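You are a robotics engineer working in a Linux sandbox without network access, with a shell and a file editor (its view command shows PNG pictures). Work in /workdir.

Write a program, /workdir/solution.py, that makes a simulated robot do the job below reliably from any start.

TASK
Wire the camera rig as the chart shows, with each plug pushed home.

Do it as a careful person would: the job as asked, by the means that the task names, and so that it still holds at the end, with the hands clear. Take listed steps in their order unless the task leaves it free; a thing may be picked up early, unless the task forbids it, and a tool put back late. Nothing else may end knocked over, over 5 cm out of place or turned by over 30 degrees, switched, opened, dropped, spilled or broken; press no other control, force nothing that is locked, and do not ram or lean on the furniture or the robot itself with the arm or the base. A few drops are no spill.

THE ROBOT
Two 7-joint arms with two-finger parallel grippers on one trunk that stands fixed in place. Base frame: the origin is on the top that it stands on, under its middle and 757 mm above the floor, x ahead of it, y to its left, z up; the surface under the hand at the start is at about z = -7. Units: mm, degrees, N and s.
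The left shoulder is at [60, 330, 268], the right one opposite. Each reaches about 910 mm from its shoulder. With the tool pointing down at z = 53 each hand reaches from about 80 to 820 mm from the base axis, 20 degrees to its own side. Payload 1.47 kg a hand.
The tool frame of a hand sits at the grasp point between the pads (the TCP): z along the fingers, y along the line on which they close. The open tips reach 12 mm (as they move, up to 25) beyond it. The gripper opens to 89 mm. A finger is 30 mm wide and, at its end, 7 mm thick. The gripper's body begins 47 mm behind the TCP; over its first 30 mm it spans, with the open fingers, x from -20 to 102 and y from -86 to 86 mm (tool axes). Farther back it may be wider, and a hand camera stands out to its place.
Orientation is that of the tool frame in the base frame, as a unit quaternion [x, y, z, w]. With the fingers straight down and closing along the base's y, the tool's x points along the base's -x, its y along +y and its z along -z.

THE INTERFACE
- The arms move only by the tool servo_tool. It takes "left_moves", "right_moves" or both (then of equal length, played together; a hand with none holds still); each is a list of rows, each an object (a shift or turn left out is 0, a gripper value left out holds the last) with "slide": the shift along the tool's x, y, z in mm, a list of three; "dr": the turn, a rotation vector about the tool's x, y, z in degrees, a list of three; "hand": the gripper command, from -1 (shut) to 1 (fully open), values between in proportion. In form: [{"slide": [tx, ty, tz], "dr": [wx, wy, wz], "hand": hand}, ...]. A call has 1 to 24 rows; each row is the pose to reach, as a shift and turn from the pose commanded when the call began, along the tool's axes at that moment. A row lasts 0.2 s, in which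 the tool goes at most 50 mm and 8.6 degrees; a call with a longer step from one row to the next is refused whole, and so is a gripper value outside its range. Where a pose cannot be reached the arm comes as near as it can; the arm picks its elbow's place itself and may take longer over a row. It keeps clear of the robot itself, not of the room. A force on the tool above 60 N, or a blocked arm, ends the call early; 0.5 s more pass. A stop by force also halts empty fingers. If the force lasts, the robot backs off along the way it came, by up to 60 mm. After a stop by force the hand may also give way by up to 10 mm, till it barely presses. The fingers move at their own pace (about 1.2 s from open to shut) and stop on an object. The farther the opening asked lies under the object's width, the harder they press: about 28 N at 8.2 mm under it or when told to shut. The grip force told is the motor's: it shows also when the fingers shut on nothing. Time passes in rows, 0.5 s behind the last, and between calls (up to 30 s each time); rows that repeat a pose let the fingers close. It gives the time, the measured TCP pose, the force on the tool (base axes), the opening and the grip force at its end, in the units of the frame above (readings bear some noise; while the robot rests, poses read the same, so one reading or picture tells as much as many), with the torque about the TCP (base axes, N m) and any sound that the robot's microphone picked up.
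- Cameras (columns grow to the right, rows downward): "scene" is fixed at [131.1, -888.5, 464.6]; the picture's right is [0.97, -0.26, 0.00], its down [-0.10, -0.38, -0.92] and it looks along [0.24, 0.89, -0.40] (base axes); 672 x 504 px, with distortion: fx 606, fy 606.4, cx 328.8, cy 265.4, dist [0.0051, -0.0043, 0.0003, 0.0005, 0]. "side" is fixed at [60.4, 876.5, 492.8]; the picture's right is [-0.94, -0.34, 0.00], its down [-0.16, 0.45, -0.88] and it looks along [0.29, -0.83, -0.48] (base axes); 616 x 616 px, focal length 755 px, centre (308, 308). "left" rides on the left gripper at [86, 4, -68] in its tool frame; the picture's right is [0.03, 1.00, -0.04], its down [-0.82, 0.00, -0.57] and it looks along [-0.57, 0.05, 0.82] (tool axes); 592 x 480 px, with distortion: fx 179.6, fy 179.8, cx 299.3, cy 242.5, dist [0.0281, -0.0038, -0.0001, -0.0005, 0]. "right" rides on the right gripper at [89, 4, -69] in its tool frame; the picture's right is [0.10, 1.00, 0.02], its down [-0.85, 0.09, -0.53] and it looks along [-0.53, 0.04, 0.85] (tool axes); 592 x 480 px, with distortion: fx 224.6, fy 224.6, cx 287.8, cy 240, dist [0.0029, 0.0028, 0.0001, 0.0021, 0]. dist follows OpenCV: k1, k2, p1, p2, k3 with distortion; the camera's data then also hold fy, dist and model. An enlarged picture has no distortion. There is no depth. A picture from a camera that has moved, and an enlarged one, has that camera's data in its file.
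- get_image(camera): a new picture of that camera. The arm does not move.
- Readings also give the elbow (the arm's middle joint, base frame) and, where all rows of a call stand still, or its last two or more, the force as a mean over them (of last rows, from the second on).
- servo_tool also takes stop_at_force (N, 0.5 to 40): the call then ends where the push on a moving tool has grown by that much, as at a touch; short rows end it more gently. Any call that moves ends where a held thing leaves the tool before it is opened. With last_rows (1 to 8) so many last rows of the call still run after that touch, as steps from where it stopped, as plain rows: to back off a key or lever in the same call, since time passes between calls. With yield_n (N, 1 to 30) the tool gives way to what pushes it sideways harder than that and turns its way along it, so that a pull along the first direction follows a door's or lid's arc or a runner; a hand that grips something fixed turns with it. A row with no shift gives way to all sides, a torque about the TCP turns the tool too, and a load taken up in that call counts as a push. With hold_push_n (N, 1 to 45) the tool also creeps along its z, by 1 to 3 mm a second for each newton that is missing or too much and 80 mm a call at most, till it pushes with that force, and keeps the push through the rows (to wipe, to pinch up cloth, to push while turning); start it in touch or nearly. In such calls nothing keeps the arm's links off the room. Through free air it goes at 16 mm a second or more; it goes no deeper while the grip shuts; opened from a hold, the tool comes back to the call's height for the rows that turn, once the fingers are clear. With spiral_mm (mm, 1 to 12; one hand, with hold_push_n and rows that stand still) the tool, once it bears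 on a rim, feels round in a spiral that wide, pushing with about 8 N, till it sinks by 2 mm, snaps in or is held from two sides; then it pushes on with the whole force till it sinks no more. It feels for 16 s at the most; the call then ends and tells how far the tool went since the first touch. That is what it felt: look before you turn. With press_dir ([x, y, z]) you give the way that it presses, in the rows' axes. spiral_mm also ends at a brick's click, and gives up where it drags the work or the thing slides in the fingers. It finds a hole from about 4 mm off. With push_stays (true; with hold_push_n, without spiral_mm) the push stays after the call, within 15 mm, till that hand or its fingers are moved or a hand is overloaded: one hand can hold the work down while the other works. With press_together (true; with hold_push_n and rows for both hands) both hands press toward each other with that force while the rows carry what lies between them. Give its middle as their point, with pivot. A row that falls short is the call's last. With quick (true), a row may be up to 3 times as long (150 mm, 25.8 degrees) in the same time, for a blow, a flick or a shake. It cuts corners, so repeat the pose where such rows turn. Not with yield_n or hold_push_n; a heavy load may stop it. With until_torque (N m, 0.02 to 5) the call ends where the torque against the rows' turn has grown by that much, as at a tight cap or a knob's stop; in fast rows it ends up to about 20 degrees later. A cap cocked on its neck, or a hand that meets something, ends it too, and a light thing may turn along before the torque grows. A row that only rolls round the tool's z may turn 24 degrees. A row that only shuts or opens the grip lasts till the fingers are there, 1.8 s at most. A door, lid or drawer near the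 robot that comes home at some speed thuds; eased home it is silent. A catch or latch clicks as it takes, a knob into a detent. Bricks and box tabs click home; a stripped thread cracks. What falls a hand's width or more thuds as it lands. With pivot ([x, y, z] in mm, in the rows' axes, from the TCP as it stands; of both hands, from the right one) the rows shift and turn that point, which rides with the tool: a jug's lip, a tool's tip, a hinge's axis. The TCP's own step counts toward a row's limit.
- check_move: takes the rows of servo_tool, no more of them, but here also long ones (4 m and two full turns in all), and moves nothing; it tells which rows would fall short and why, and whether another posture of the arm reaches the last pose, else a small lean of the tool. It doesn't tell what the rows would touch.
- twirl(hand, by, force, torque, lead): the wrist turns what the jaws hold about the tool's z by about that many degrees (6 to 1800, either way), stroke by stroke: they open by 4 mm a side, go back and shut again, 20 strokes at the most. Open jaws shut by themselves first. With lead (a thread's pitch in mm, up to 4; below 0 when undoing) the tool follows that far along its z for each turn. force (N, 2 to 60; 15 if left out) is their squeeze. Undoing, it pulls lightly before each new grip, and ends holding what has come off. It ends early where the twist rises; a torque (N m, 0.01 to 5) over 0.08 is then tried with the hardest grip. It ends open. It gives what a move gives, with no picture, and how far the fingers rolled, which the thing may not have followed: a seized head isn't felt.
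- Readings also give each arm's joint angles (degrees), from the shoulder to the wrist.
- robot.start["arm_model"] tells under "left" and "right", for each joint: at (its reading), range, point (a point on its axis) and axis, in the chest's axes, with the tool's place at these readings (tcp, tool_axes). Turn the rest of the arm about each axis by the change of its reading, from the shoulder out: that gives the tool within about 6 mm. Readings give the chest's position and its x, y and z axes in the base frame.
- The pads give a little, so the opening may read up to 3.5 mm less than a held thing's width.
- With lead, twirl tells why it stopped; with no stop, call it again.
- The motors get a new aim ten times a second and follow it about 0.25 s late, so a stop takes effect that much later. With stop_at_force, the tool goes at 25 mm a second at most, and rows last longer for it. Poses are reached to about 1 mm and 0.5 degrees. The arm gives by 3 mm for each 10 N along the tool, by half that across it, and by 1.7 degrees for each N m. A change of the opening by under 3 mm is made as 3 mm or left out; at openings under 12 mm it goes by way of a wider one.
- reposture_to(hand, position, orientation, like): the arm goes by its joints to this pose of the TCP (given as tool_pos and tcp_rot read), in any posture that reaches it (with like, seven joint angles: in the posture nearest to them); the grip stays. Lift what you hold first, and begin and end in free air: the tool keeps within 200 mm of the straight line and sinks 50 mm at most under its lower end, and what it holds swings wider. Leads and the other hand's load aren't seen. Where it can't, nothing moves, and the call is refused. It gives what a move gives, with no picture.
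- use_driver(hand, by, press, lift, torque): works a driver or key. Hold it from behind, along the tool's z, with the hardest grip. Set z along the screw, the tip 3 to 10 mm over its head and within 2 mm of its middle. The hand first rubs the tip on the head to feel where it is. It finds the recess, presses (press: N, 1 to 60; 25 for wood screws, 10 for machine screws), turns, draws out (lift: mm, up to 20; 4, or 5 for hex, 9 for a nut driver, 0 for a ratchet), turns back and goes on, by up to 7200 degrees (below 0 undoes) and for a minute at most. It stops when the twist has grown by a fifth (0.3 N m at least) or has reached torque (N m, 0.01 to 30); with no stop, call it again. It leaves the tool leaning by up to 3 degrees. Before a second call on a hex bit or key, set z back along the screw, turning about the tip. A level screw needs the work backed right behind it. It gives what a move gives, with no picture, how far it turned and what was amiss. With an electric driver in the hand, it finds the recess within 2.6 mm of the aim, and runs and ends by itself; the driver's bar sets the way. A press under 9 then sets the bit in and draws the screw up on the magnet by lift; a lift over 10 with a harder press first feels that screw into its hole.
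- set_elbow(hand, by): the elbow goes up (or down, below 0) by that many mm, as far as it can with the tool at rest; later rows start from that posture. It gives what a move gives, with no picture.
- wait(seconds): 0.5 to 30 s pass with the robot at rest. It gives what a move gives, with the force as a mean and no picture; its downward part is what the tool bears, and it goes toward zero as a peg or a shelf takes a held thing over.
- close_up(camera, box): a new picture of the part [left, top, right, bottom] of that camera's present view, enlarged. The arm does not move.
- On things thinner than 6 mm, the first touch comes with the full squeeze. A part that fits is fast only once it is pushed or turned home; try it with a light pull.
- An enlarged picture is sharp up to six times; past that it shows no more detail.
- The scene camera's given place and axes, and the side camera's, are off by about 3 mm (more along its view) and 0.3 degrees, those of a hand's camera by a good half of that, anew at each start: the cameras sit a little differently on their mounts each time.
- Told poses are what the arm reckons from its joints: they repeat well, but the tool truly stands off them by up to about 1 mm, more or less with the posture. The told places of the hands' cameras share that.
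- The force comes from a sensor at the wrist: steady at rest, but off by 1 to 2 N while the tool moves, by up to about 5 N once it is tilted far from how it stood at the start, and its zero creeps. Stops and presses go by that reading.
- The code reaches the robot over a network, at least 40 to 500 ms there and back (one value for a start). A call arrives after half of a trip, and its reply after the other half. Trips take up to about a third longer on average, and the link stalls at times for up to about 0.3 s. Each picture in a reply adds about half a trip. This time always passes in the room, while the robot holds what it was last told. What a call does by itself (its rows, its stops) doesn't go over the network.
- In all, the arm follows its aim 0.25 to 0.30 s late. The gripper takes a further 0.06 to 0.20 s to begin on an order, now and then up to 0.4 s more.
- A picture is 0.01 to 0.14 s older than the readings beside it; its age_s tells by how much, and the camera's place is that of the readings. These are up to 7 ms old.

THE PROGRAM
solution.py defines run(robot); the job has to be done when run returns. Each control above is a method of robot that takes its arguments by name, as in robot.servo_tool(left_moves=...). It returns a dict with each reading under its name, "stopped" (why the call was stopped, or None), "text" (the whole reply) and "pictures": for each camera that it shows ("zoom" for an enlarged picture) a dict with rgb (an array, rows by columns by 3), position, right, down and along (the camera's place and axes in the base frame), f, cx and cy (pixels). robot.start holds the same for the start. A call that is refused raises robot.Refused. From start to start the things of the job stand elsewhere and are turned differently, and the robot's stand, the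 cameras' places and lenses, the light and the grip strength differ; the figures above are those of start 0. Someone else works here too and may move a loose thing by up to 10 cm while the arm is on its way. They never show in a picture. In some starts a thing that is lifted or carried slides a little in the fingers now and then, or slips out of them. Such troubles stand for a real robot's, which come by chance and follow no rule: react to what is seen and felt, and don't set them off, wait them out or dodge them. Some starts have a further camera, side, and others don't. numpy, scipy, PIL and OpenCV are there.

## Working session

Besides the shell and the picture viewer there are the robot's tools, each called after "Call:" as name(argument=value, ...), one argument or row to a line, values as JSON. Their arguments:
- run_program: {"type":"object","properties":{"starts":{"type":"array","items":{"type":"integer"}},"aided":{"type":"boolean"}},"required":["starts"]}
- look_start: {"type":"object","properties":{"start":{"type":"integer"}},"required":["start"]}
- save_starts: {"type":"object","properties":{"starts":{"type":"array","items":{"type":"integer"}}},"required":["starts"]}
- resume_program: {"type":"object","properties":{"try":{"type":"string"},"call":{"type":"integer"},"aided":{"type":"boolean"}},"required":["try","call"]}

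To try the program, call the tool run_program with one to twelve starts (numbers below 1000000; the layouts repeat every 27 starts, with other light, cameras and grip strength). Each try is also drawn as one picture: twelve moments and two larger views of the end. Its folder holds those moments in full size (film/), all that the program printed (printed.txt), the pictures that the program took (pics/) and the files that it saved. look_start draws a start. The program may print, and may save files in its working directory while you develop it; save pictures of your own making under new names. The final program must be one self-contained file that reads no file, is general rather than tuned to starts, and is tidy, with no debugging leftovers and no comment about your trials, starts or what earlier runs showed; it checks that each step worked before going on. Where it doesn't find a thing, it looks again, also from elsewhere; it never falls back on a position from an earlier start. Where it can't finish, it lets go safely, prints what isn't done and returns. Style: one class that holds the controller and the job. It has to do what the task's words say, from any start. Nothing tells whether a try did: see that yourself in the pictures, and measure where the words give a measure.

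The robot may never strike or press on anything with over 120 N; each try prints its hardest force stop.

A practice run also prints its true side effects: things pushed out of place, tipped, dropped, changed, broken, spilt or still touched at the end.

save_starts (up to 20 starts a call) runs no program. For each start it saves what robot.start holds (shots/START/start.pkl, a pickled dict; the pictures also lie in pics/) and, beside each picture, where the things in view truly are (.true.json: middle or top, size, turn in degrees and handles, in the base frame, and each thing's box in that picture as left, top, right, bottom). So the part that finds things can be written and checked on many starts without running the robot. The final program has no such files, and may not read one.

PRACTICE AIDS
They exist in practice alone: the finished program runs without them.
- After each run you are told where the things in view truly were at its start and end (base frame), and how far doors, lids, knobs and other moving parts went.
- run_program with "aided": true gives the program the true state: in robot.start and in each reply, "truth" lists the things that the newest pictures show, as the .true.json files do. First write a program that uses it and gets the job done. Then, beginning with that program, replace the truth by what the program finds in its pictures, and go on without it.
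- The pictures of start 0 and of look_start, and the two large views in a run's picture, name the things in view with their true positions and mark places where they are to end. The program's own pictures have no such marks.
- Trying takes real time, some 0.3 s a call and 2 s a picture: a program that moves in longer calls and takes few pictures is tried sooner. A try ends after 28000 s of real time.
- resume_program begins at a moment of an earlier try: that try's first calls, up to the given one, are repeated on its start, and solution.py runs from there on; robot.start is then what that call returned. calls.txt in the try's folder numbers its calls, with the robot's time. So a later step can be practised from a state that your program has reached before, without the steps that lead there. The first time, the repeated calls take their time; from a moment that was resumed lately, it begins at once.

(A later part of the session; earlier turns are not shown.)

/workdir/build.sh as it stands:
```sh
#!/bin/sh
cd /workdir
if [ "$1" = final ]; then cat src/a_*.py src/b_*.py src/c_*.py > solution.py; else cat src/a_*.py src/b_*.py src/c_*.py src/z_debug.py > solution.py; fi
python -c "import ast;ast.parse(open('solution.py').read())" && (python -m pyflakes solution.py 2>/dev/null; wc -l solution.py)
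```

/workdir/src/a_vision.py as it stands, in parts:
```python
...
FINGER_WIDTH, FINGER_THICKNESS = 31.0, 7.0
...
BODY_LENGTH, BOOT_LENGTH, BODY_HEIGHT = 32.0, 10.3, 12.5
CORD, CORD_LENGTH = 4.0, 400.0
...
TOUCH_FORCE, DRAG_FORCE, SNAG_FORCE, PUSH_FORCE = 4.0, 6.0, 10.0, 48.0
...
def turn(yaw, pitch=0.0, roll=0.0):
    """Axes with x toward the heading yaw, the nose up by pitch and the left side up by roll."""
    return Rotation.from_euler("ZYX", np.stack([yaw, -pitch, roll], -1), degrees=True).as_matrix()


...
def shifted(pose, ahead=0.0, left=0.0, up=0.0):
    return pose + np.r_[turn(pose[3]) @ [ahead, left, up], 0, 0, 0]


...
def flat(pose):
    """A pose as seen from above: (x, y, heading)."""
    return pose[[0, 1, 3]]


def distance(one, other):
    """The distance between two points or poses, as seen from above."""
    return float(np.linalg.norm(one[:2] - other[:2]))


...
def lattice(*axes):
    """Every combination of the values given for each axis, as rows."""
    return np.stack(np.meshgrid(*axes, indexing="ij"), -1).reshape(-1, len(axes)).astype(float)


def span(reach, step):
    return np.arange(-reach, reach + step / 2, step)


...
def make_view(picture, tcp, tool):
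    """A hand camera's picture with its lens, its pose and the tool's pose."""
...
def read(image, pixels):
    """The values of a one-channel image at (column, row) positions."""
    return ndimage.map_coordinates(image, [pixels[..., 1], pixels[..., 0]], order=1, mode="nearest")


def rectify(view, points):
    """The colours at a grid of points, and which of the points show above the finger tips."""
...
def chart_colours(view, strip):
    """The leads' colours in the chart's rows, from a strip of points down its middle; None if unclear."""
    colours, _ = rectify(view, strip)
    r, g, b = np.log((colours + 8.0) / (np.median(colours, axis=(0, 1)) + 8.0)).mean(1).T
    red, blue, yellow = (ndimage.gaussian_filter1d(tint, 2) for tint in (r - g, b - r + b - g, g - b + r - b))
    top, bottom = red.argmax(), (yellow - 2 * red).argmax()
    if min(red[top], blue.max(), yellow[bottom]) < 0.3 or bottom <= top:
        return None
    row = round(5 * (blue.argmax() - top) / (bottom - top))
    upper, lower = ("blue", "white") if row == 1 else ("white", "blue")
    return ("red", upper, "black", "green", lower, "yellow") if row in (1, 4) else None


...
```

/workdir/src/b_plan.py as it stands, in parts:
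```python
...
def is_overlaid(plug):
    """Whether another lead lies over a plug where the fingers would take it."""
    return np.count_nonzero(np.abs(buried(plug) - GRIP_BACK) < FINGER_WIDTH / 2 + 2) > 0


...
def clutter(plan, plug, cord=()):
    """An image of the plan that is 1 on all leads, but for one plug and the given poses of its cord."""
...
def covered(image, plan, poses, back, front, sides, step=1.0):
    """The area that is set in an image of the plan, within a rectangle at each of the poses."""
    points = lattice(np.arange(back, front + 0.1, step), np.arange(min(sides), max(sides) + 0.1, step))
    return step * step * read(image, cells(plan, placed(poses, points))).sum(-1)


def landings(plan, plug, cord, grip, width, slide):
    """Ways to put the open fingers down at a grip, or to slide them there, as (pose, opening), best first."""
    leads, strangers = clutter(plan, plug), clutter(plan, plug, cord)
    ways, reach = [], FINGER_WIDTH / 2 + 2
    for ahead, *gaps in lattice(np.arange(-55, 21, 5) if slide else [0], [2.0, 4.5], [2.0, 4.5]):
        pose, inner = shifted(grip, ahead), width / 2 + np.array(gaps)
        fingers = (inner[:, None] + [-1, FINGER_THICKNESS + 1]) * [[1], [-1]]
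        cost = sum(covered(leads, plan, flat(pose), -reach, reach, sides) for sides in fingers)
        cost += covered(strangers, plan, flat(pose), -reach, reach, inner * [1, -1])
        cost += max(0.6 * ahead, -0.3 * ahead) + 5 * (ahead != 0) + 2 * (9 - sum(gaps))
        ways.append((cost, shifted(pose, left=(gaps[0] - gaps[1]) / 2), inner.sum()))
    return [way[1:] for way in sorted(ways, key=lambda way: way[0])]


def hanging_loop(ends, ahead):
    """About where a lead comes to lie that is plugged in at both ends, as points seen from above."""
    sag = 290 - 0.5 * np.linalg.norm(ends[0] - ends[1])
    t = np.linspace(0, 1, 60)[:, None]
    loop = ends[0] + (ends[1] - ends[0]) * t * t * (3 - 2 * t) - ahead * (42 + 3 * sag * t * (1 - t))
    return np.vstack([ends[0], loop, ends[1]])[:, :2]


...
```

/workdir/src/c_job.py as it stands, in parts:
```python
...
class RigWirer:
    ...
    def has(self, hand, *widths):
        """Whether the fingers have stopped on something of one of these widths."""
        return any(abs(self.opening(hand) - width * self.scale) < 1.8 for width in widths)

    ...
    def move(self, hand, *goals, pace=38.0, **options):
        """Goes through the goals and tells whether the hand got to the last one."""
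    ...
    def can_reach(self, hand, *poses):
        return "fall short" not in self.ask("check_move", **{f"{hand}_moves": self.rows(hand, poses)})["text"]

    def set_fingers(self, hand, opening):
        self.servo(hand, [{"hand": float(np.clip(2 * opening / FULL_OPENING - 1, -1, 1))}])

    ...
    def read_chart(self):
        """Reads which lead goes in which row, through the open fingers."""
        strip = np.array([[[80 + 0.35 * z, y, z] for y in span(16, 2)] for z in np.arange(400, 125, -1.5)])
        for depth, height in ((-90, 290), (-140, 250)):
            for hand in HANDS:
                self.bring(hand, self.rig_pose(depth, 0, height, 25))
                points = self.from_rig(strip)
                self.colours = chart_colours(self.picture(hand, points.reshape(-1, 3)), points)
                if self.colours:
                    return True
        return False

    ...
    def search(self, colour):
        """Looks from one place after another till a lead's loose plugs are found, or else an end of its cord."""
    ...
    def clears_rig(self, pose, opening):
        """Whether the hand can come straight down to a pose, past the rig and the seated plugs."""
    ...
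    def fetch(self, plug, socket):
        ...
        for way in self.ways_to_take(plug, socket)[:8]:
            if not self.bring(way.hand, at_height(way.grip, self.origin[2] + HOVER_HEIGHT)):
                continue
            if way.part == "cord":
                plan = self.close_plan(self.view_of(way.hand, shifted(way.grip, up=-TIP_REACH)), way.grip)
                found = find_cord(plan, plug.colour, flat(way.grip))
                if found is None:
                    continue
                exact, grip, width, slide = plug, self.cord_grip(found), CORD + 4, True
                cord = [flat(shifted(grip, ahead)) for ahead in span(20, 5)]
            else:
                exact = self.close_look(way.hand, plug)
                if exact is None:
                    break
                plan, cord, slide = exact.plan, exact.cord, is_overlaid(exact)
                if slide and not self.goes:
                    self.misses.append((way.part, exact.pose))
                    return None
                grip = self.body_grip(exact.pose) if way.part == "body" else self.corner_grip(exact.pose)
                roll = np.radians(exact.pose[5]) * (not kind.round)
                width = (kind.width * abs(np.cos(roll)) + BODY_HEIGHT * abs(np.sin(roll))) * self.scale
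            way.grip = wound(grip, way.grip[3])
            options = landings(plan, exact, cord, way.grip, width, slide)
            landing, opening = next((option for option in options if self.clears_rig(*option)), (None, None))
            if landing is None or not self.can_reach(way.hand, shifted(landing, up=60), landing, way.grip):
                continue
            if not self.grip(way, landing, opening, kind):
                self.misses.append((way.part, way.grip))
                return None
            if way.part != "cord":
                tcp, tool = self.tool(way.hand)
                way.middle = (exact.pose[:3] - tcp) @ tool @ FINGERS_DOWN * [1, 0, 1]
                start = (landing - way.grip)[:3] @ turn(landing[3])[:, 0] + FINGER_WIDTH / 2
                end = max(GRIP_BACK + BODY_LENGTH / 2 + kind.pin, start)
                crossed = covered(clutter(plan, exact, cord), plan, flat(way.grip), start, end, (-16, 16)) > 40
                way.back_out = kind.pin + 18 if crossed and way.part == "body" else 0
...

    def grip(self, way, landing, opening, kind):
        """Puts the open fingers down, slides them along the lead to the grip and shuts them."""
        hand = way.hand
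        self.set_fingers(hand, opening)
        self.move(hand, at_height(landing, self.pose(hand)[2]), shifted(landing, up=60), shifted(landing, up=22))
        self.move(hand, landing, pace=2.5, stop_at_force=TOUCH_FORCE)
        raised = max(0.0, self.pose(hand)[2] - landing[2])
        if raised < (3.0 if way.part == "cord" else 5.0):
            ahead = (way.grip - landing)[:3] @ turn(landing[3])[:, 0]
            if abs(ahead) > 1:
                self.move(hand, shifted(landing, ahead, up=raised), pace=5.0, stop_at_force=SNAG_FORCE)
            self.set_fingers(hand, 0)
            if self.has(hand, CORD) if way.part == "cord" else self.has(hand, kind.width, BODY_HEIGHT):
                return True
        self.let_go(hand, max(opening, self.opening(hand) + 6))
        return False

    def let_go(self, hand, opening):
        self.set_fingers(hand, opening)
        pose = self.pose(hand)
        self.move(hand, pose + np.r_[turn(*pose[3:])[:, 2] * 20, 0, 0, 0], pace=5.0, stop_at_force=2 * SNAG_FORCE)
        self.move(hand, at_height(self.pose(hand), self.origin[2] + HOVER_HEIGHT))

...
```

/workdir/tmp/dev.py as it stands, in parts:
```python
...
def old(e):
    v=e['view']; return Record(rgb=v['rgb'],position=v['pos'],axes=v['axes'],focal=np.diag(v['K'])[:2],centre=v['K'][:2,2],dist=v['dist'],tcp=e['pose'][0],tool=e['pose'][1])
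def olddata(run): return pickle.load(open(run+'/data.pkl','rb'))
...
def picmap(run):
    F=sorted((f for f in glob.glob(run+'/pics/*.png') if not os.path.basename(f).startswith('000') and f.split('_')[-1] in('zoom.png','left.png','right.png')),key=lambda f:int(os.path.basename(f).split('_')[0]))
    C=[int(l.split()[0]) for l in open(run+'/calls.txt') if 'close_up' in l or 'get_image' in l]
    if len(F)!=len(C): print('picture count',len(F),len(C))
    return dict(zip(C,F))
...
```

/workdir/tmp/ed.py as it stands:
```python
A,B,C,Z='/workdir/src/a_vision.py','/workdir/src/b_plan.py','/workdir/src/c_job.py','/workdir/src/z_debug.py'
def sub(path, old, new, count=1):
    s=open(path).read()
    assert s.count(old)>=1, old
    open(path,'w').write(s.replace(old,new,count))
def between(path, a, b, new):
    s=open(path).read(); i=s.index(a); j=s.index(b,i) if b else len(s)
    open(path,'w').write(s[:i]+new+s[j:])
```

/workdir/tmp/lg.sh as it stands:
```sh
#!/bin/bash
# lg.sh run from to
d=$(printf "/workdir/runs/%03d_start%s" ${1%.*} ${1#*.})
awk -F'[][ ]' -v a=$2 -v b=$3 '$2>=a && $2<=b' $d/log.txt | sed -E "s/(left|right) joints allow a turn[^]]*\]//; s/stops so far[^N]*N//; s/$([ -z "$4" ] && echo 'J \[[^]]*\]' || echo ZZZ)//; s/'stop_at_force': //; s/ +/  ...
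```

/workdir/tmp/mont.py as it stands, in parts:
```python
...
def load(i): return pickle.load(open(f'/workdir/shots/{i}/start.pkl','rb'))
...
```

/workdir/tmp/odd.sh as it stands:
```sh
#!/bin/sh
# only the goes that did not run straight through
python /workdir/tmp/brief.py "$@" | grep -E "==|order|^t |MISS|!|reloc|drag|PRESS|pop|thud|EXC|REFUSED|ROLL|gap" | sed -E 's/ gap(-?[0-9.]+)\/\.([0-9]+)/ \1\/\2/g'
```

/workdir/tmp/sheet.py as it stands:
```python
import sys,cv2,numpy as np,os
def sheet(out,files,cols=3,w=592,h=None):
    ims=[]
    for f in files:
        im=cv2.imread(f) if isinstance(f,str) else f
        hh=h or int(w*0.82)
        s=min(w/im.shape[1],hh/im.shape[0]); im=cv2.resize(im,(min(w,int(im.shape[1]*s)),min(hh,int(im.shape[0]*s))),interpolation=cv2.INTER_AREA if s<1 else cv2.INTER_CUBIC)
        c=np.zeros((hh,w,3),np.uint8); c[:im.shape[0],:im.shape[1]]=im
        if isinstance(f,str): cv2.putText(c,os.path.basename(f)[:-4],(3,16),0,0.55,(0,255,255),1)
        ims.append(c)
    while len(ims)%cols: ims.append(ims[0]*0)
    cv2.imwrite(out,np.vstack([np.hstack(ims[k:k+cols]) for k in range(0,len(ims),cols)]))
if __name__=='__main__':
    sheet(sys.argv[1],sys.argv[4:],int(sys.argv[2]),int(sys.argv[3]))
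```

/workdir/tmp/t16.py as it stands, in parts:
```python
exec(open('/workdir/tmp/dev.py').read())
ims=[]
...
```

Call:
run_program(
  starts=[9,10,11,12,13,14],
  aided=true,
)

```text
start 9: the program ran to its end; ended at 66 s after 25 calls; force stops 0; side effects: none; picture: runs/010_start9/film.png
truly, at the start (base frame, mm): red lead middle [305.0, 376.0, 3.0]; red plug middle [427.0, 344.0, 5.0], turned -124.0 degrees; red plug middle [413.0, 287.0, 5.0], turned -123.0 degrees; blue lead middle [270.0, 411.0, 1.0]; blue plug middle [348.0, 513.0, 4.0], turned -58.0 degrees; blue plug middle [395.0, 439.0, 4.0], turned -58.0 degrees; black lead middle [314.0, 154.0, 1.0]; black plug middle [432.0, 204.0, 5.0], turned -87.0 degrees; black plug middle [437.0, 116.0, 5.0], turned -87.0 degrees; green lead middle [212.0, -21.0, 1.0]; green plug middle [328.0, -30.0, 4.0], turned -85.0 degrees; green plug middle [340.0, 4.0, 4.0], turned -87.0 degrees; white lead middle [306.0, 144.0, 2.0]; white plug middle [392.0, 36.0, 4.0], turned -130.0 degrees; white plug middle [443.0, 174.0, 4.0], turned -101.0 degrees; yellow lead middle [256.0, -302.0, 1.0]
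truly, at the end (base frame, mm): red lead middle [305.0, 376.0, 3.0]; red plug middle [427.0, 344.0, 5.0], turned -124.0 degrees; red plug middle [413.0, 287.0, 5.0], turned -123.0 degrees; blue lead middle [270.0, 411.0, 1.0]; blue plug middle [348.0, 513.0, 4.0], turned -58.0 degrees; blue plug middle [395.0, 439.0, 4.0], turned -58.0 degrees; black lead middle [314.0, 154.0, 1.0]; black plug middle [432.0, 204.0, 5.0], turned -87.0 degrees; black plug middle [437.0, 116.0, 5.0], turned -87.0 degrees; green lead middle [212.0, -21.0, 1.0]; green plug middle [328.0, -30.0, 4.0], turned -85.0 degrees; green plug middle [340.0, 4.0, 4.0], turned -87.0 degrees; white lead middle [306.0, 144.0, 2.0]; white plug middle [392.0, 36.0, 4.0], turned -130.0 degrees; white plug middle [443.0, 174.0, 4.0], turned -101.0 degrees; yellow lead middle [256.0, -302.0, 1.0]
Not done: no plug is home in STOP BUTTON, CAMERA A, POWER, NETWORK, CAMERA B, LOAD CELL, STOP, USB 1, DC IN, LAN, USB 2, FORCE.

start 10: the program ran to its end; ended at 846 s after 448 calls; force stops 0; side effects: none; picture: runs/010_start10/film.png
truly, at the start (base frame, mm): red lead middle [228.0, 307.0, -4.0]; red plug middle [366.0, 370.0, -1.0], turned -74.0 degrees; red plug middle [341.0, 310.0, -1.0], turned -60.0 degrees; blue lead middle [344.0, 525.0, -5.0]; blue plug middle [476.0, 459.0, -1.0], turned -137.0 degrees; blue plug middle [390.0, 452.0, -1.0], turned -97.0 degrees; black lead middle [257.0, 209.0, -3.0]; black plug middle [385.0, 220.0, -1.0], turned -114.0 degrees; black plug middle [351.0, 108.0, -1.0], turned -113.0 degrees; green lead middle [208.0, -13.0, -5.0]; green plug middle [257.0, -103.0, -1.0], turned -166.0 degrees; green plug middle [317.0, -97.0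, -1.0], turned -125.0 degrees; white lead middle [241.0, -15.0, -2.0]; white plug middle [377.0, -32.0, -1.0], turned -78.0 degrees; white plug middle [336.0, 71.0, -1.0], turned -62.0 degrees; yellow lead middle [97.0, -197.0, -5.0]
truly, at the end (base frame, mm): red lead middle [371.0, 358.0, 9.0]; red plug middle [504.0, 475.0, 26.0], turned -101.0 degrees; red plug middle [452.0, 199.0, 26.0], turned -101.0 degrees; blue lead middle [348.0, 290.0, 9.0]; blue plug middle [476.0, 383.0, 27.0], turned -101.0 degrees; blue plug middle [433.0, 159.0, 26.0], turned -102.0 degrees; black lead middle [329.0, 223.0, 7.0]; black plug middle [458.0, 290.0, 26.0], turned -100.0 degrees; black plug middle [426.0, 115.0, 26.0], turned -101.0 degrees; green lead middle [287.0, -12.0, 8.0]; green plug middle [386.0, -103.0, 26.0], turned -101.0 degrees; green plug middle [419.0, 71.0, 26.0], turned -100.0 degrees; white lead middle [308.0, -47.0, 19.0]; white plug middle [365.0, -197.0, 27.0], turned -100.0 degrees; white plug middle [409.0, 29.0, 26.0], turned -101.0 degrees; yellow lead middle [278.0, -129.0, 12.0]
All twelve plugs are home.

start 11: the program ran to its end; ended at 56 s after 23 calls; force stops 0; side effects: none; picture: runs/010_start11/film.png
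truly, at the start (base frame, mm): red lead middle [315.0, 355.0, 1.0]; red plug middle [440.0, 349.0, 4.0], turned -114.0 degrees; red plug middle [442.0, 301.0, 4.0], turned -96.0 degrees; blue lead middle [364.0, 450.0, 0.0]; blue plug middle [447.0, 541.0, 4.0], turned -58.0 degrees; blue plug middle [504.0, 446.0, 4.0], turned -82.0 degrees; black lead middle [314.0, 203.0, 0.0]; black plug middle [422.0, 247.0, 4.0], turned -100.0 degrees; black plug middle [446.0, 145.0, 4.0], turned -98.0 degrees; green lead middle [201.0, -89.0, 1.0]; green plug middle [319.0, -122.0, 4.0], turned -78.0 degrees; green plug middle [321.0, -68.0, 4.0], turned -116.0 degrees; white lead middle [327.0, 18.0, 0.0]; white plug middle [443.0, -36.0, 4.0], turned -85.0 degrees; white plug middle [440.0, 90.0, 4.0], turned -42.0 degrees; yellow lead middle [210.0, -191.0, 0.0]
truly, at the end (base frame, mm): red lead middle [315.0, 355.0, 1.0]; red plug middle [440.0, 349.0, 4.0], turned -114.0 degrees; red plug middle [442.0, 301.0, 4.0], turned -96.0 degrees; blue lead middle [364.0, 450.0, 0.0]; blue plug middle [447.0, 541.0, 4.0], turned -58.0 degrees; blue plug middle [504.0, 446.0, 4.0], turned -82.0 degrees; black lead middle [314.0, 203.0, 0.0]; black plug middle [422.0, 247.0, 4.0], turned -100.0 degrees; black plug middle [446.0, 145.0, 4.0], turned -98.0 degrees; green lead middle [201.0, -89.0, 1.0]; green plug middle [319.0, -122.0, 4.0], turned -78.0 degrees; green plug middle [321.0, -68.0, 4.0], turned -116.0 degrees; white lead middle [327.0, 18.0, 0.0]; white plug middle [443.0, -36.0, 4.0], turned -85.0 degrees; white plug middle [440.0, 90.0, 4.0], turned -42.0 degrees; yellow lead middle [210.0, -191.0, 0.0]
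Not done: no plug is home in STOP BUTTON, CAMERA A, POWER, NETWORK, CAMERA B, LOAD CELL, STOP, USB 1, DC IN, LAN, USB 2, FORCE.

start 12: the program ran to its end; ended at 778 s after 446 calls; force stops 0; side effects: none; picture: runs/010_start12/film.png
truly, at the start (base frame, mm): red lead middle [225.0, 300.0, -4.0]; red plug middle [327.0, 398.0, -1.0], turned -64.0 degrees; red plug middle [369.0, 286.0, -1.0], turned -81.0 degrees; blue lead middle [288.0, 406.0, -5.0]; blue plug middle [409.0, 424.0, -1.0], turned -95.0 degrees; blue plug middle [402.0, 336.0, -1.0], turned -95.0 degrees; black lead middle [263.0, 170.0, -5.0]; black plug middle [371.0, 185.0, -1.0], turned -115.0 degrees; black plug middle [381.0, 80.0, -1.0], turned -112.0 degrees; green lead middle [265.0, -110.0, -5.0]; green plug middle [358.0, -207.0, -1.0], turned -120.0 degrees; green plug middle [385.0, -134.0, -1.0], turned -122.0 degrees; white lead middle [272.0, -3.0, -5.0]; white plug middle [373.0, -50.0, -1.0], turned -89.0 degrees; white plug middle [405.0, -3.0, -1.0], turned -102.0 degrees; yellow lead middle [160.0, -200.0, -5.0]
truly, at the end (base frame, mm): red lead middle [360.0, 342.0, 12.0]; red plug middle [472.0, 484.0, 25.0], turned -92.0 degrees; red plug middle [459.0, 199.0, 25.0], turned -93.0 degrees; blue lead middle [352.0, 292.0, 9.0]; blue plug middle [458.0, 390.0, 25.0], turned -93.0 degrees; blue plug middle [448.0, 158.0, 25.0], turned -94.0 degrees; black lead middle [336.0, 213.0, 7.0]; black plug middle [454.0, 295.0, 25.0], turned -92.0 degrees; black plug middle [447.0, 116.0, 25.0], turned -93.0 degrees; green lead middle [326.0, -11.0, 7.0]; green plug middle [439.0, -104.0, 25.0], turned -93.0 degrees; green plug middle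 [446.0, 74.0, 25.0], turned -92.0 degrees; white lead middle [330.0, -77.0, 9.0]; white plug middle [432.0, -199.0, 25.0], turned -94.0 degrees; white plug middle [442.0, 32.0, 26.0], turned -91.0 degrees; yellow lead middle [338.0, -148.0, 9.0]
All twelve plugs are home.

start 13: the program ran to its end; ended at 920 s after 470 calls; force stops 0; side effects: none; picture: runs/010_start13/film.png
truly, at the start (base frame, mm): red lead middle [192.0, 204.0, -7.0]; red plug middle [324.0, 268.0, -3.0], turned -84.0 degrees; red plug middle [315.0, 190.0, -3.0], turned -68.0 degrees; blue lead middle [188.0, 235.0, -6.0]; blue plug middle [255.0, 331.0, -3.0], turned -56.0 degrees; blue plug middle [334.0, 247.0, -3.0], turned -74.0 degrees; black lead middle [158.0, 37.0, -7.0]; black plug middle [250.0, 75.0, -3.0], turned -113.0 degrees; black plug middle [285.0, 56.0, -3.0], turned -57.0 degrees; green lead middle [205.0, -191.0, -6.0]; green plug middle [338.0, -120.0, -3.0], turned -49.0 degrees; green plug middle [200.0, -62.0, -2.0], turned -33.0 degrees; white lead middle [211.0, -65.0, -7.0]; white plug middle [338.0, -86.0, -3.0], turned -79.0 degrees; white plug middle [322.0, 0.0, -3.0], turned -79.0 degrees; yellow lead middle [332.0, -252.0, -7.0]
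truly, at the end (base frame, mm): red lead middle [274.0, 252.0, 8.0]; red plug middle [362.0, 409.0, 23.0], turned -83.0 degrees; red plug middle [394.0, 125.0, 24.0], turned -84.0 degrees; blue lead middle [269.0, 187.0, 5.0]; blue plug middle [363.0, 314.0, 23.0], turned -84.0 degrees; blue plug middle [389.0, 83.0, 24.0], turned -84.0 degrees; black lead middle [270.0, 115.0, 7.0]; black plug middle [374.0, 219.0, 23.0], turned -83.0 degrees; black plug middle [394.0, 41.0, 23.0], turned -84.0 degrees; green lead middle [300.0, -106.0, 7.0]; green plug middle [420.0, -178.0, 23.0], turned -84.0 degrees; green plug middle [400.0, -1.0, 23.0], turned -83.0 degrees; white lead middle [309.0, -168.0, 8.0]; white plug middle [429.0, -273.0, 23.0], turned -84.0 degrees; white plug middle [403.0, -42.0, 25.0], turned -84.0 degrees; yellow lead middle [329.0, -236.0, 6.0]
All twelve plugs are home.

start 14: the program ran to its end; ended at 1643 s after 778 calls; force stops 0; side effects: none; picture: runs/010_start14/film.png
truly, at the start (base frame, mm): red lead middle [351.0, 126.0, -7.0]; red plug middle [473.0, 117.0, -4.0], turned -114.0 degrees; red plug middle [469.0, 51.0, -4.0], turned -139.0 degrees; blue lead middle [360.0, 270.0, -7.0]; blue plug middle [481.0, 340.0, -4.0], turned -76.0 degrees; blue plug middle [476.0, 235.0, -4.0], turned -79.0 degrees; black lead middle [284.0, -32.0, -5.0]; black plug middle [412.0, 0.0, -4.0], turned -90.0 degrees; black plug middle [395.0, -45.0, -3.0], turned -78.0 degrees; green lead middle [236.0, -281.0, -7.0]; green plug middle [322.0, -332.0, -4.0], turned -90.0 degrees; green plug middle [368.0, -325.0, -4.0], turned -126.0 degrees; white lead middle [299.0, -80.0, -6.0]; white plug middle [424.0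, -116.0, -4.0], turned -92.0 degrees; white plug middle [412.0, -76.0, -4.0], turned -105.0 degrees; yellow lead middle [206.0, -526.0, -7.0]
truly, at the end (base frame, mm): red lead middle [408.0, 100.0, 8.0]; red plug middle [529.0, 235.0, 23.0], turned -98.0 degrees; red plug middle [489.0, -46.0, 23.0], turned -99.0 degrees; blue lead middle [381.0, 35.0, 6.0]; blue plug middle [506.0, 141.0, 22.0], turned -94.0 degrees; blue plug middle [472.0, -86.0, 23.0], turned -99.0 degrees; black lead middle [371.0, -8.0, 3.0]; black plug middle [493.0, 49.0, 22.0], turned -98.0 degrees; black plug middle [466.0, -128.0, 22.0], turned -98.0 degrees; green lead middle [333.0, -261.0, 5.0]; green plug middle [435.0, -347.0, 23.0], turned -99.0 degrees; green plug middle [461.0, -171.0, 23.0], turned -96.0 degrees; white lead middle [338.0, -325.0, 10.0]; white plug middle [419.0, -440.0, 22.0], turned -101.0 degrees; white plug middle [454.0, -212.0, 23.0], turned -99.0 degrees; yellow lead middle [330.0, -378.0, 8.0]
All twelve plugs are home.
```

```bash
cd /workdir; tmp/lg.sh 10.9 1 25 | cut -c1-120 | tail -16; tmp/odd.sh runs/010*1[0234]; python tmp/show.py a 6 260 400 10.9:11r,14r,17r 10.11:11r,14r 10.10:11r
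```

```text
[4 14] . l 8 [440.3 180.2 350.7] F [0.1 0.0 0.1] w 88.8 0.1 
[7 18] . l 7 [327.8 330.4 199.4] F [0.2 -0.3 0.1] w 88.8 0.1 
[9 20] . l 3 [361.6 420.8 200.1] F [0.2 -0.2 0.4] w 88.8 0.0 
[11 22] . r 6 [320.1 -148.2 199.0] F [-0.2 0.0 0.1] w 88.8 0.1 
[13 27] . r 12 [282.5 -590.1 279.9] F [0.1 -0.1 0.1] w 88.8 0.1 
[14 30] . l 10 [394.4 90.9 289.4] F [0.4 -0.3 0.2] w 88.8 0.0 
[16 35] . l 14 [280.9 589.0 280.3] F [0.4 -0.1 -0.1] w 88.8 0.0 
[17 41] . r 19 [395.9 88.9 289.8] F [0.1 0.2 0.4] w 88.8 0.0 
[19 46] . r 19 [281.2 -588.9 282.4] F [0.4 0.3 0.0] w 88.8 0.1 
[20 51] . l 14 [344.4 91.6 251.4] F [0.1 -0.6 -0.5] w 88.8 0.0 
[22 55] . l 14 [279.6 591.5 278.9] F [-0.1 -0.3 -0.1] w 88.8 0.1 
[23 60] . r 19 [343.6 89.6 250.6] F [0.2 -0.3 0.4] w 88.8 0.1 
[24 60] < read_chart False
[24 60] < check_plugs None
[25 66] . r 18 [280.0 -587.6 282.7] F [0.5 -0.3 0.1] w 88.8 0.1 
[25 66] END {origin=[484.6 88.6 0. ] yaw=-1.00 scale=1.00 sockets=[]} {'left': array([-2.7 -0.8 -0.1 -0.2 0.1 0.2]) 'rig
== runs/010_start10
< choose_order [black, white, green, red, blue, yellow]
118 whi(380,-32,12) 1.34>CAMERA B R-cord-reloc
281 blu(390,449,-11) 0.95>USB 1 Lb-cord-out-reloc
326 blu(473,449,27) 1.16>CAMERA A L-cord-reloc
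392 yel(214,-265,-83) 1.28>LOAD CEL !reach c.86 L H(-1,0,-2).90 P(7,-1,1) snap 0.1/63 0.5/81 0.2/58 0.3/73 1.7/78 1.1/68 0.4/62 0.1/66 0.2/57 1.8/75 -0.2/82 -0.1/43
t 846 ])} real 1214 cpu 18
== runs/010_start12
< choose_order [black, green, white, red, blue, yellow]
161 whi(433,-3,22) 1.30>USB 2 R-cord-reloc
200 red(363,285,9) 1.24>STOP c.55(z1,p5,r6)T(z0,p0) MISS
241 red(367,292,-41) 1.27>STOP Lb-cord-out-reloc
322 blu(430,431,40) 1.22>CAMERA A L-cord-reloc
364 yel(237,-238,-54) 1.25>FORCE !reach c.77(z3,p-0,r0) L83@0 L H(-1,-0,-2).00 P(4,0,1) snap
394 yel(296,-233,-77) 1.32>LOAD CEL c.86 R H(1,-0,2).82 snap -0.0/72 0.5/60 0.7/50 1.0/60 -1.6/58 -1.9/54 -0.5/56 -0.9/67 0.5/58 1.2/60 0.2/81 0.1/43
t 778 ])} real 1143 cpu 17
== runs/010_start13
< choose_order [green, blue, yellow, white, red, black]
 !reach
120 blu(260,328,66) 1.29>CAMERA A c.85 L6@0 R-reloc
169 yel(432,-271,-54) 1.25>FORCE L7@-0 R-cord-drag
258 whi(355,25,61) 1.34>USB 2 L152@-10 L-cord-reloc !carry
281 whi(354,24,62) 1.09>USB 2 L168@-55 !grip MISS
295 whi(354,25,62) 1.08>USB 2 R-cord-out-drag
421 bla(301,54,-14) 1.25>DC IN c.75(z-0,p0,r18)T(z-0,p0) L H(-2,1,-2).85T(-2,0,-0) P(3,1,2) snap 0.3/67 0.1/72 0.0/51 -0.1/64 -0.3/68 0.7/61 0.1/70 -0.1/66 0.1/58 0.3/64 -0.5/81 -0.3/44
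t 920 ])} real 1275 cpu 18
== runs/010_start14
< choose_order [green, white, black, red, blue, yellow]
45 gre(367,-326,-37) 1.30>LAN c.81 L22@0 !grip MISS
59 gre(367,-326,-37) 1.32>LAN c.81 L2@-0 !grip MISS
73 gre(368,-326,-37) 1.32>LAN R-cord-reloc
88 gre(330,-349,-21) 1.20>NETWORK R-cord-reloc
103 gre(381,-300,-11) 1.27>NETWORK R-cord-reloc
189 whi(413,-89,43) 1.29>USB 2 c.71 L288@-0 !grip MISS
203 whi(414,-90,43) 1.30>USB 2 c.72 L267@0 !grip MISS
217 whi(414,-90,43) 1.32>USB 2 L1@0 Rb-cord-out-drag
233 whi(363,-234,6) 1.24>USB 2 c.72 L258@-0 !grip MISS
247 whi(364,-234,4) 1.25>USB 2 c.73 L253@0 !grip MISS
261 whi(365,-233,3) 1.25>USB 2 L-cord-out-drag
279 whi(345,-239,14) 1.23>USB 2 L-cord-out-drag
331 bla(396,-198,1) 1.09>DC IN c.54(z1,p-4,r17)T(z2,p-7) L327@0 !grip MISS
350 bla(396,-197,2) 1.13>DC IN c.56(z1,p-5,r17)T(z2,p-6) L305@0 !grip MISS
369 bla(397,-197,1) 1.19>DC IN L6@0 R-cord-out-drag
384 bla(348,-110,23) 1.15>DC IN c.60(z1,p-6,r-16)T(z2,p-7) L215@-0 !grip MISS
400 bla(351,-113,19) 1.15>DC IN c.60(z2,p-5,r54)T(z2,p-7) L228@-0 !grip MISS
416 bla(355,-114,16) 1.15>DC IN L2@0 R-cord-out-drag
432 bla(353,-154,-16) 1.19>DC IN R-cord-out-drag
479 red(463,60,-62) 1.25>STOP L1@0 L-cord-out-reloc
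556 blu(464,221,47) 1.24>USB 1 c.81 L153@0 !grip MISS
570 blu(469,217,45) 1.34>USB 1 L2@0 L-cord-out-drag
584 blu(365,90,-54) 1.05>USB 1 R-cord-out-reloc
658 yel(336,-494,-65) 1.24>LOAD CEL c.80 R H(-1,1,-0).94 P(7,-1,1) snap 0.3/70 1.5/80 0.6/71 0.3/70 0.9/63 0.8/67 1.5/56 -1.7/76 -1.1/79 0.7/46
729 bla(270,-111,-41) 1.26>DC IN c.77(z-0,p1,r-18)T(z-0,p0) R H(-1,1,-1).76T(-0,1,-0) P(4,1,-2) snap 0.0/72 1.7/80 0.7/71 0.2/72 -0.0/77 0.5/68 0.9/64 0.4/66 1.3/57 -1.4/78 -0.6/80 0.7/46
t 1643 ])} real 1853 cpu 32
```

View /workdir/tmp/a.png

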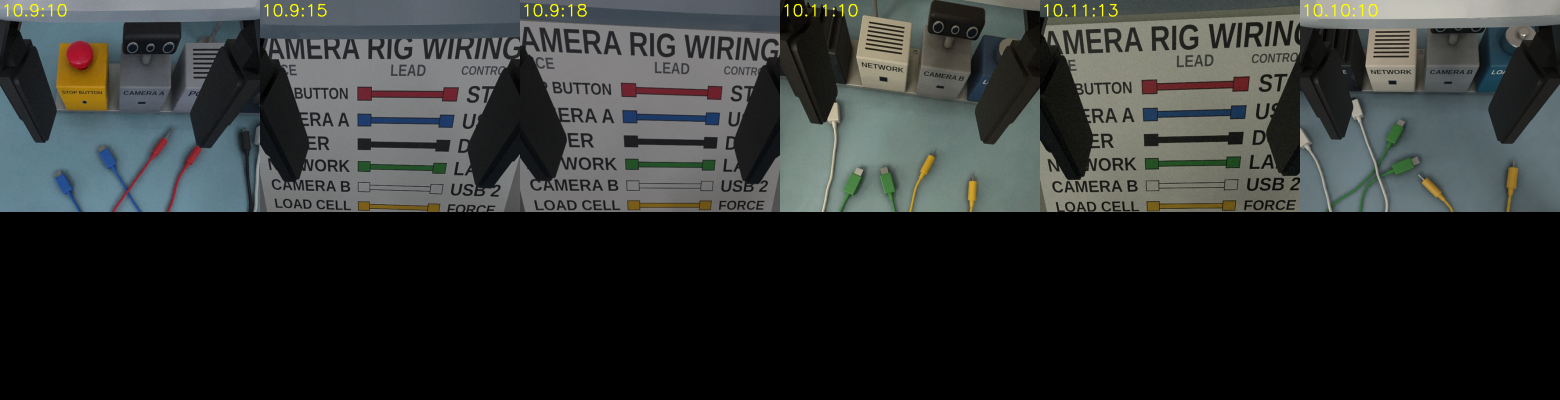

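```bash
cd /workdir && for r in "53 54" "67 68" "197 198" "241 242" "339 341" "392 394" "564 565"; do tmp/lg.sh 10.14 $r | grep " \. " | cut -c1-130; done; grep END runs/010_start14/log.txt | cut -c1-90;  python tmp/show.py a 6 250 280 10.14:49c,193c,237c,335c,388c,560c
```

```text
[53 112] . r 9 {4.0} [361.0 -318.7 25.1] F [0.1 0.2 0.7] w 25.2 0.0 stopped in row 7 FORCE
[54 114] . r 1 [360.9 -318.7 25.0] F [-0.1 0.1 0.0] w 31.2 0.1 
[67 134] . r 9 {4.0} [360.6 -318.3 21.8] F [0.0 0.1 -0.1] w 25.2 0.0 stopped in row 9 FORCE
[68 135] . r 1 [360.6 -318.3 21.9] F [-0.1 0.0 -0.1] w 31.2 0.0 
[197 400] . r 9 {4.0} [406.4 -96.4 28.0] F [0.0 -0.3 1.0] w 25.2 0.0 stopped in row 6 FORCE
[198 401] . r 1 [406.3 -96.4 28.0] F [-0.1 -0.1 0.4] w 31.2 0.1 
[241 485] . r 9 {4.0} [354.4 -234.3 27.7] F [-0.2 -0.1 1.0] w 24.8 0.1 stopped in row 6 FORCE
[242 486] . r 1 [354.3 -234.3 27.8] F [-0.5 -0.2 0.8] w 30.8 0.1 
[339 686] . r 9 {4.0} [387.0 -195.3 27.9] F [-0.2 -0.2 0.8] w 16.4 0.0 stopped in row 6 FORCE
[340 687] . r 1 [385.6 -195.6 27.9] F [0.1 -0.2 0.8] w 22.4 0.1 
[341 689] . r 5 {20.0} [385.7 -195.9 47.5] F [-0.5 -0.2 -0.2] w 22.4 0.0 
[392 790] . r 7 [342.8 -111.2 38.4] F [-0.3 -0.1 0.2] w 19.6 0.0 
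[393 792] . r 9 {4.0} [342.6 -110.5 27.6] F [-0.4 0.1 0.5] w 19.6 0.0 stopped in row 7 FORCE
[394 794] . r 1 [342.7 -110.6 27.6] F [-0.1 0.2 0.4] w 25.6 0.1 
[564 1164] . l 9 {4.0} [457.3 214.2 28.7] F [-0.3 0.0 1.6] w 25.2 0.6 stopped in row 6 FORCE
[565 1166] . l 1 [457.2 214.5 28.5] F [-0.3 -0.1 0.0] w 31.2 0.0 
[778 1643] END {origin=[ 480.2 -152.1 -10.2] yaw=-8.50 scale=1.01 sockets=[{name=STOP BUTT
```

View /workdir/tmp/a.png

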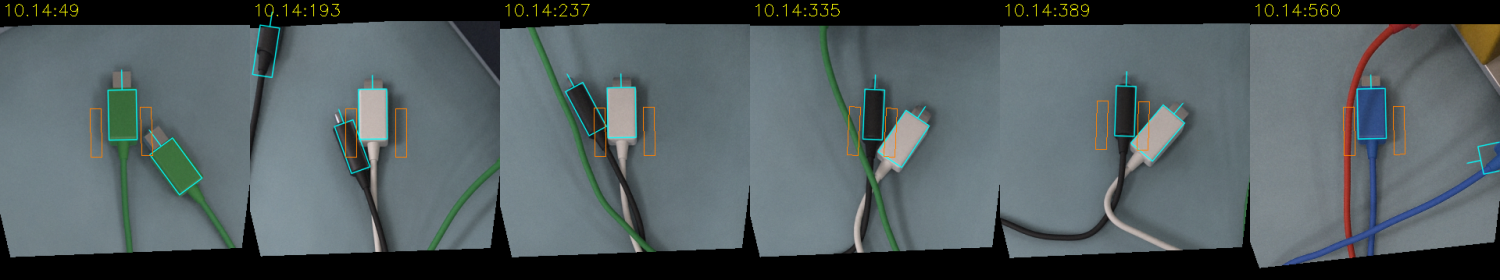

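```bash
cd /workdir && python - <<'E'
exec(open('/workdir/tmp/ed.py').read())
between(A,'    red, blue, yellow = (ndimage','    upper, lower =','''    tints = ndimage.gaussian_filter1d([r - 2 * g + b, g - np.maximum(r, b), b - np.maximum(r, g)], 2)
    red, green, blue = tints.argmax(1)
    if tints.max(1).min() < 0.15 or green <= red:
        return None
    row = round(3 * (blue - red) / (green - red))
''')
sub(C,'np.arange(400, 125, -1.5)','np.arange(380, 125, -1.5)')
between(B,'def landings(','def hanging_loop(','''def landings(plan, plug, cord, grip, width, wary):
    """Ways to put the open fingers down at a grip, or to slide them there, as (pose, opening), best first.

    They keep off other plugs; if wary, off other cords too.
    """
    leads, strangers = clutter(plan, plug), clutter(plan, plug, cord)
    block = np.ones([int(7 / plan.step)] * 2)
    bulk = cv2.blur(cv2.dilate(cv2.morphologyEx(strangers, cv2.MORPH_OPEN, block), block), block.shape)
    obstacles, ways, reach = bulk + leads * (1.0 if wary else 0.15), [], FINGER_WIDTH / 2 + 2
    for ahead, *gaps in lattice(np.arange(-55, 46, 5), [2.0, 4.5], [2.0, 4.5]):
        pose, inner = shifted(grip, ahead), width / 2 + np.array(gaps)
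        fingers = (inner[:, None] + [-1, FINGER_THICKNESS + 1]) * [[1], [-1]]
        cost = sum(covered(obstacles, plan, flat(pose), -reach, reach, sides) for sides in fingers)
        cost += covered(strangers, plan, flat(pose), -reach, reach, inner * [1, -1]) * (1.0 if wary else 0.1)
        cost += max(0.8 * ahead, -0.3 * ahead) + 12 * (ahead != 0) + 2 * (9 - sum(gaps))
        ways.append((cost, shifted(pose, left=(gaps[0] - gaps[1]) / 2), inner.sum()))
    return [way[1:] for way in sorted(ways, key=lambda way: way[0])]


''')
sub(C,'width, slide = plug,','width, wary = plug,')
sub(C,'''plan, cord, slide = exact.plan, exact.cord, is_overlaid(exact)
                if slide and''','''plan, cord, wary = exact.plan, exact.cord, is_overlaid(exact)
                if wary and''')
between(C,'            options = landings(','                self.misses.append((way.part, way.grip))','''            options = [option for option in landings(plan, exact, cord, way.grip, width, wary)
                       if self.clears_rig(*option)]
            if not options or not self.can_reach(way.hand, shifted(options[0][0], up=60), options[0][0], way.grip):
                continue
            if not self.grip(way, options, kind):
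''')
between(C,'    def grip(','    def let_go(','''    def land(self, hand, landing, opening):
        """Lowers the open fingers to a pose or till they touch something, and tells how much higher they stay."""
        self.set_fingers(hand, opening)
        high = self.pose(hand)[2] - landing[2]
        self.move(hand, *(shifted(landing, up=up) for up in (high, min(high, 60), 22)))
        self.move(hand, landing, pace=2.5, stop_at_force=TOUCH_FORCE)
        return max(0.0, self.pose(hand)[2] - landing[2])

    def grip(self, way, options, kind):
        """Puts the open fingers down where they can, slides them along the lead to the grip and shuts them."""
        hand = way.hand
        second = [option for option in options if distance(option[0], options[0][0]) > 18]
        for landing, opening in options[:1] + second[:1]:
            raised = self.land(hand, landing, opening)
            if raised > (3.0 if way.part == "cord" else 5.0):
                self.move(hand, shifted(landing, up=45))
                continue
            ahead = (way.grip - landing)[:3] @ turn(landing[3])[:, 0]
            if abs(ahead) > 1:
                self.move(hand, shifted(landing, ahead, up=raised), pace=5.0, stop_at_force=SNAG_FORCE)
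            self.set_fingers(hand, 0)
            if self.has(hand, CORD) if way.part == "cord" else self.has(hand, kind.width, BODY_HEIGHT):
                return True
            break
        self.let_go(hand, max(opening, self.opening(hand) + 6))
        return False

''')
E
./build.sh
cat > tmp/t20.py <<'E'
exec(open('/workdir/tmp/dev.py').read())
import re
strip = np.array([[[80 + 0.35 * z, y, z] for y in span(16, 2)] for z in np.arange(380, 125, -1.5)])
for run in sorted(glob.glob('/workdir/runs/009*')+glob.glob('/workdir/runs/010*')):
    L=open(run+'/log.txt').read(); n=int(re.search(r'\[(\d+) \d+\] < read_chart',L)[1]); g=re.search(r'END {origin=\[(.*?)\] yaw=(\S+)',L)
    f=picmap(run)[n]; d=json.load(open(f[:-4]+'.json')); d=d.get('camera',d) if isinstance(d.get('camera'),dict) else d
    if 'position' not in d: print(d); break
    v=make_view(dict(d,rgb=cv2.imread(f)[:,:,::-1]),np.zeros(3),np.eye(3)); P=np.array(g[1].split(),float)*[1,1,0]+strip@turn(float(g[2])).T
    colours,_=rectify(v,P); r,gg,b=np.log((colours+8)/(np.median(colours,axis=(0,1))+8)).mean(1).T
    t=ndimage.gaussian_filter1d([r-2*gg+b,gg-np.maximum(r,b),b-np.maximum(r,gg)],2)
    print(run[-11:],(chart_colours(v,P) or 'xx')[1],t.argmax(1),t.max(1),len(r))
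E
python tmp/t20.py
```

```text
1515 solution.py
/009_start2 blue [ 57 123  79] [0.56 0.37 0.51] 170
/009_start4 blue [ 54 120  77] [0.69 0.38 0.38] 170
/009_start5 blue [ 57 123  79] [0.63 0.38 0.48] 170
/009_start6 blue [ 58 124  80] [0.76 0.47 0.52] 170
/009_start7 blue [ 56 122  78] [0.52 0.32 0.48] 170
/009_start8 blue [ 56 121  78] [0.7  0.36 0.44] 170
010_start10 blue [ 58 123  80] [0.64 0.34 0.34] 170
010_start11 blue [ 53 121  76] [0.74 0.37 0.35] 170
010_start12 blue [ 55 121  78] [0.61 0.36 0.47] 170
010_start13 blue [ 60 125  82] [0.95 0.47 0.4 ] 170
010_start14 blue [ 59 124  81] [0.66 0.35 0.37] 170
/010_start9 blue [ 54 121  77] [0.87 0.44 0.38] 170
```

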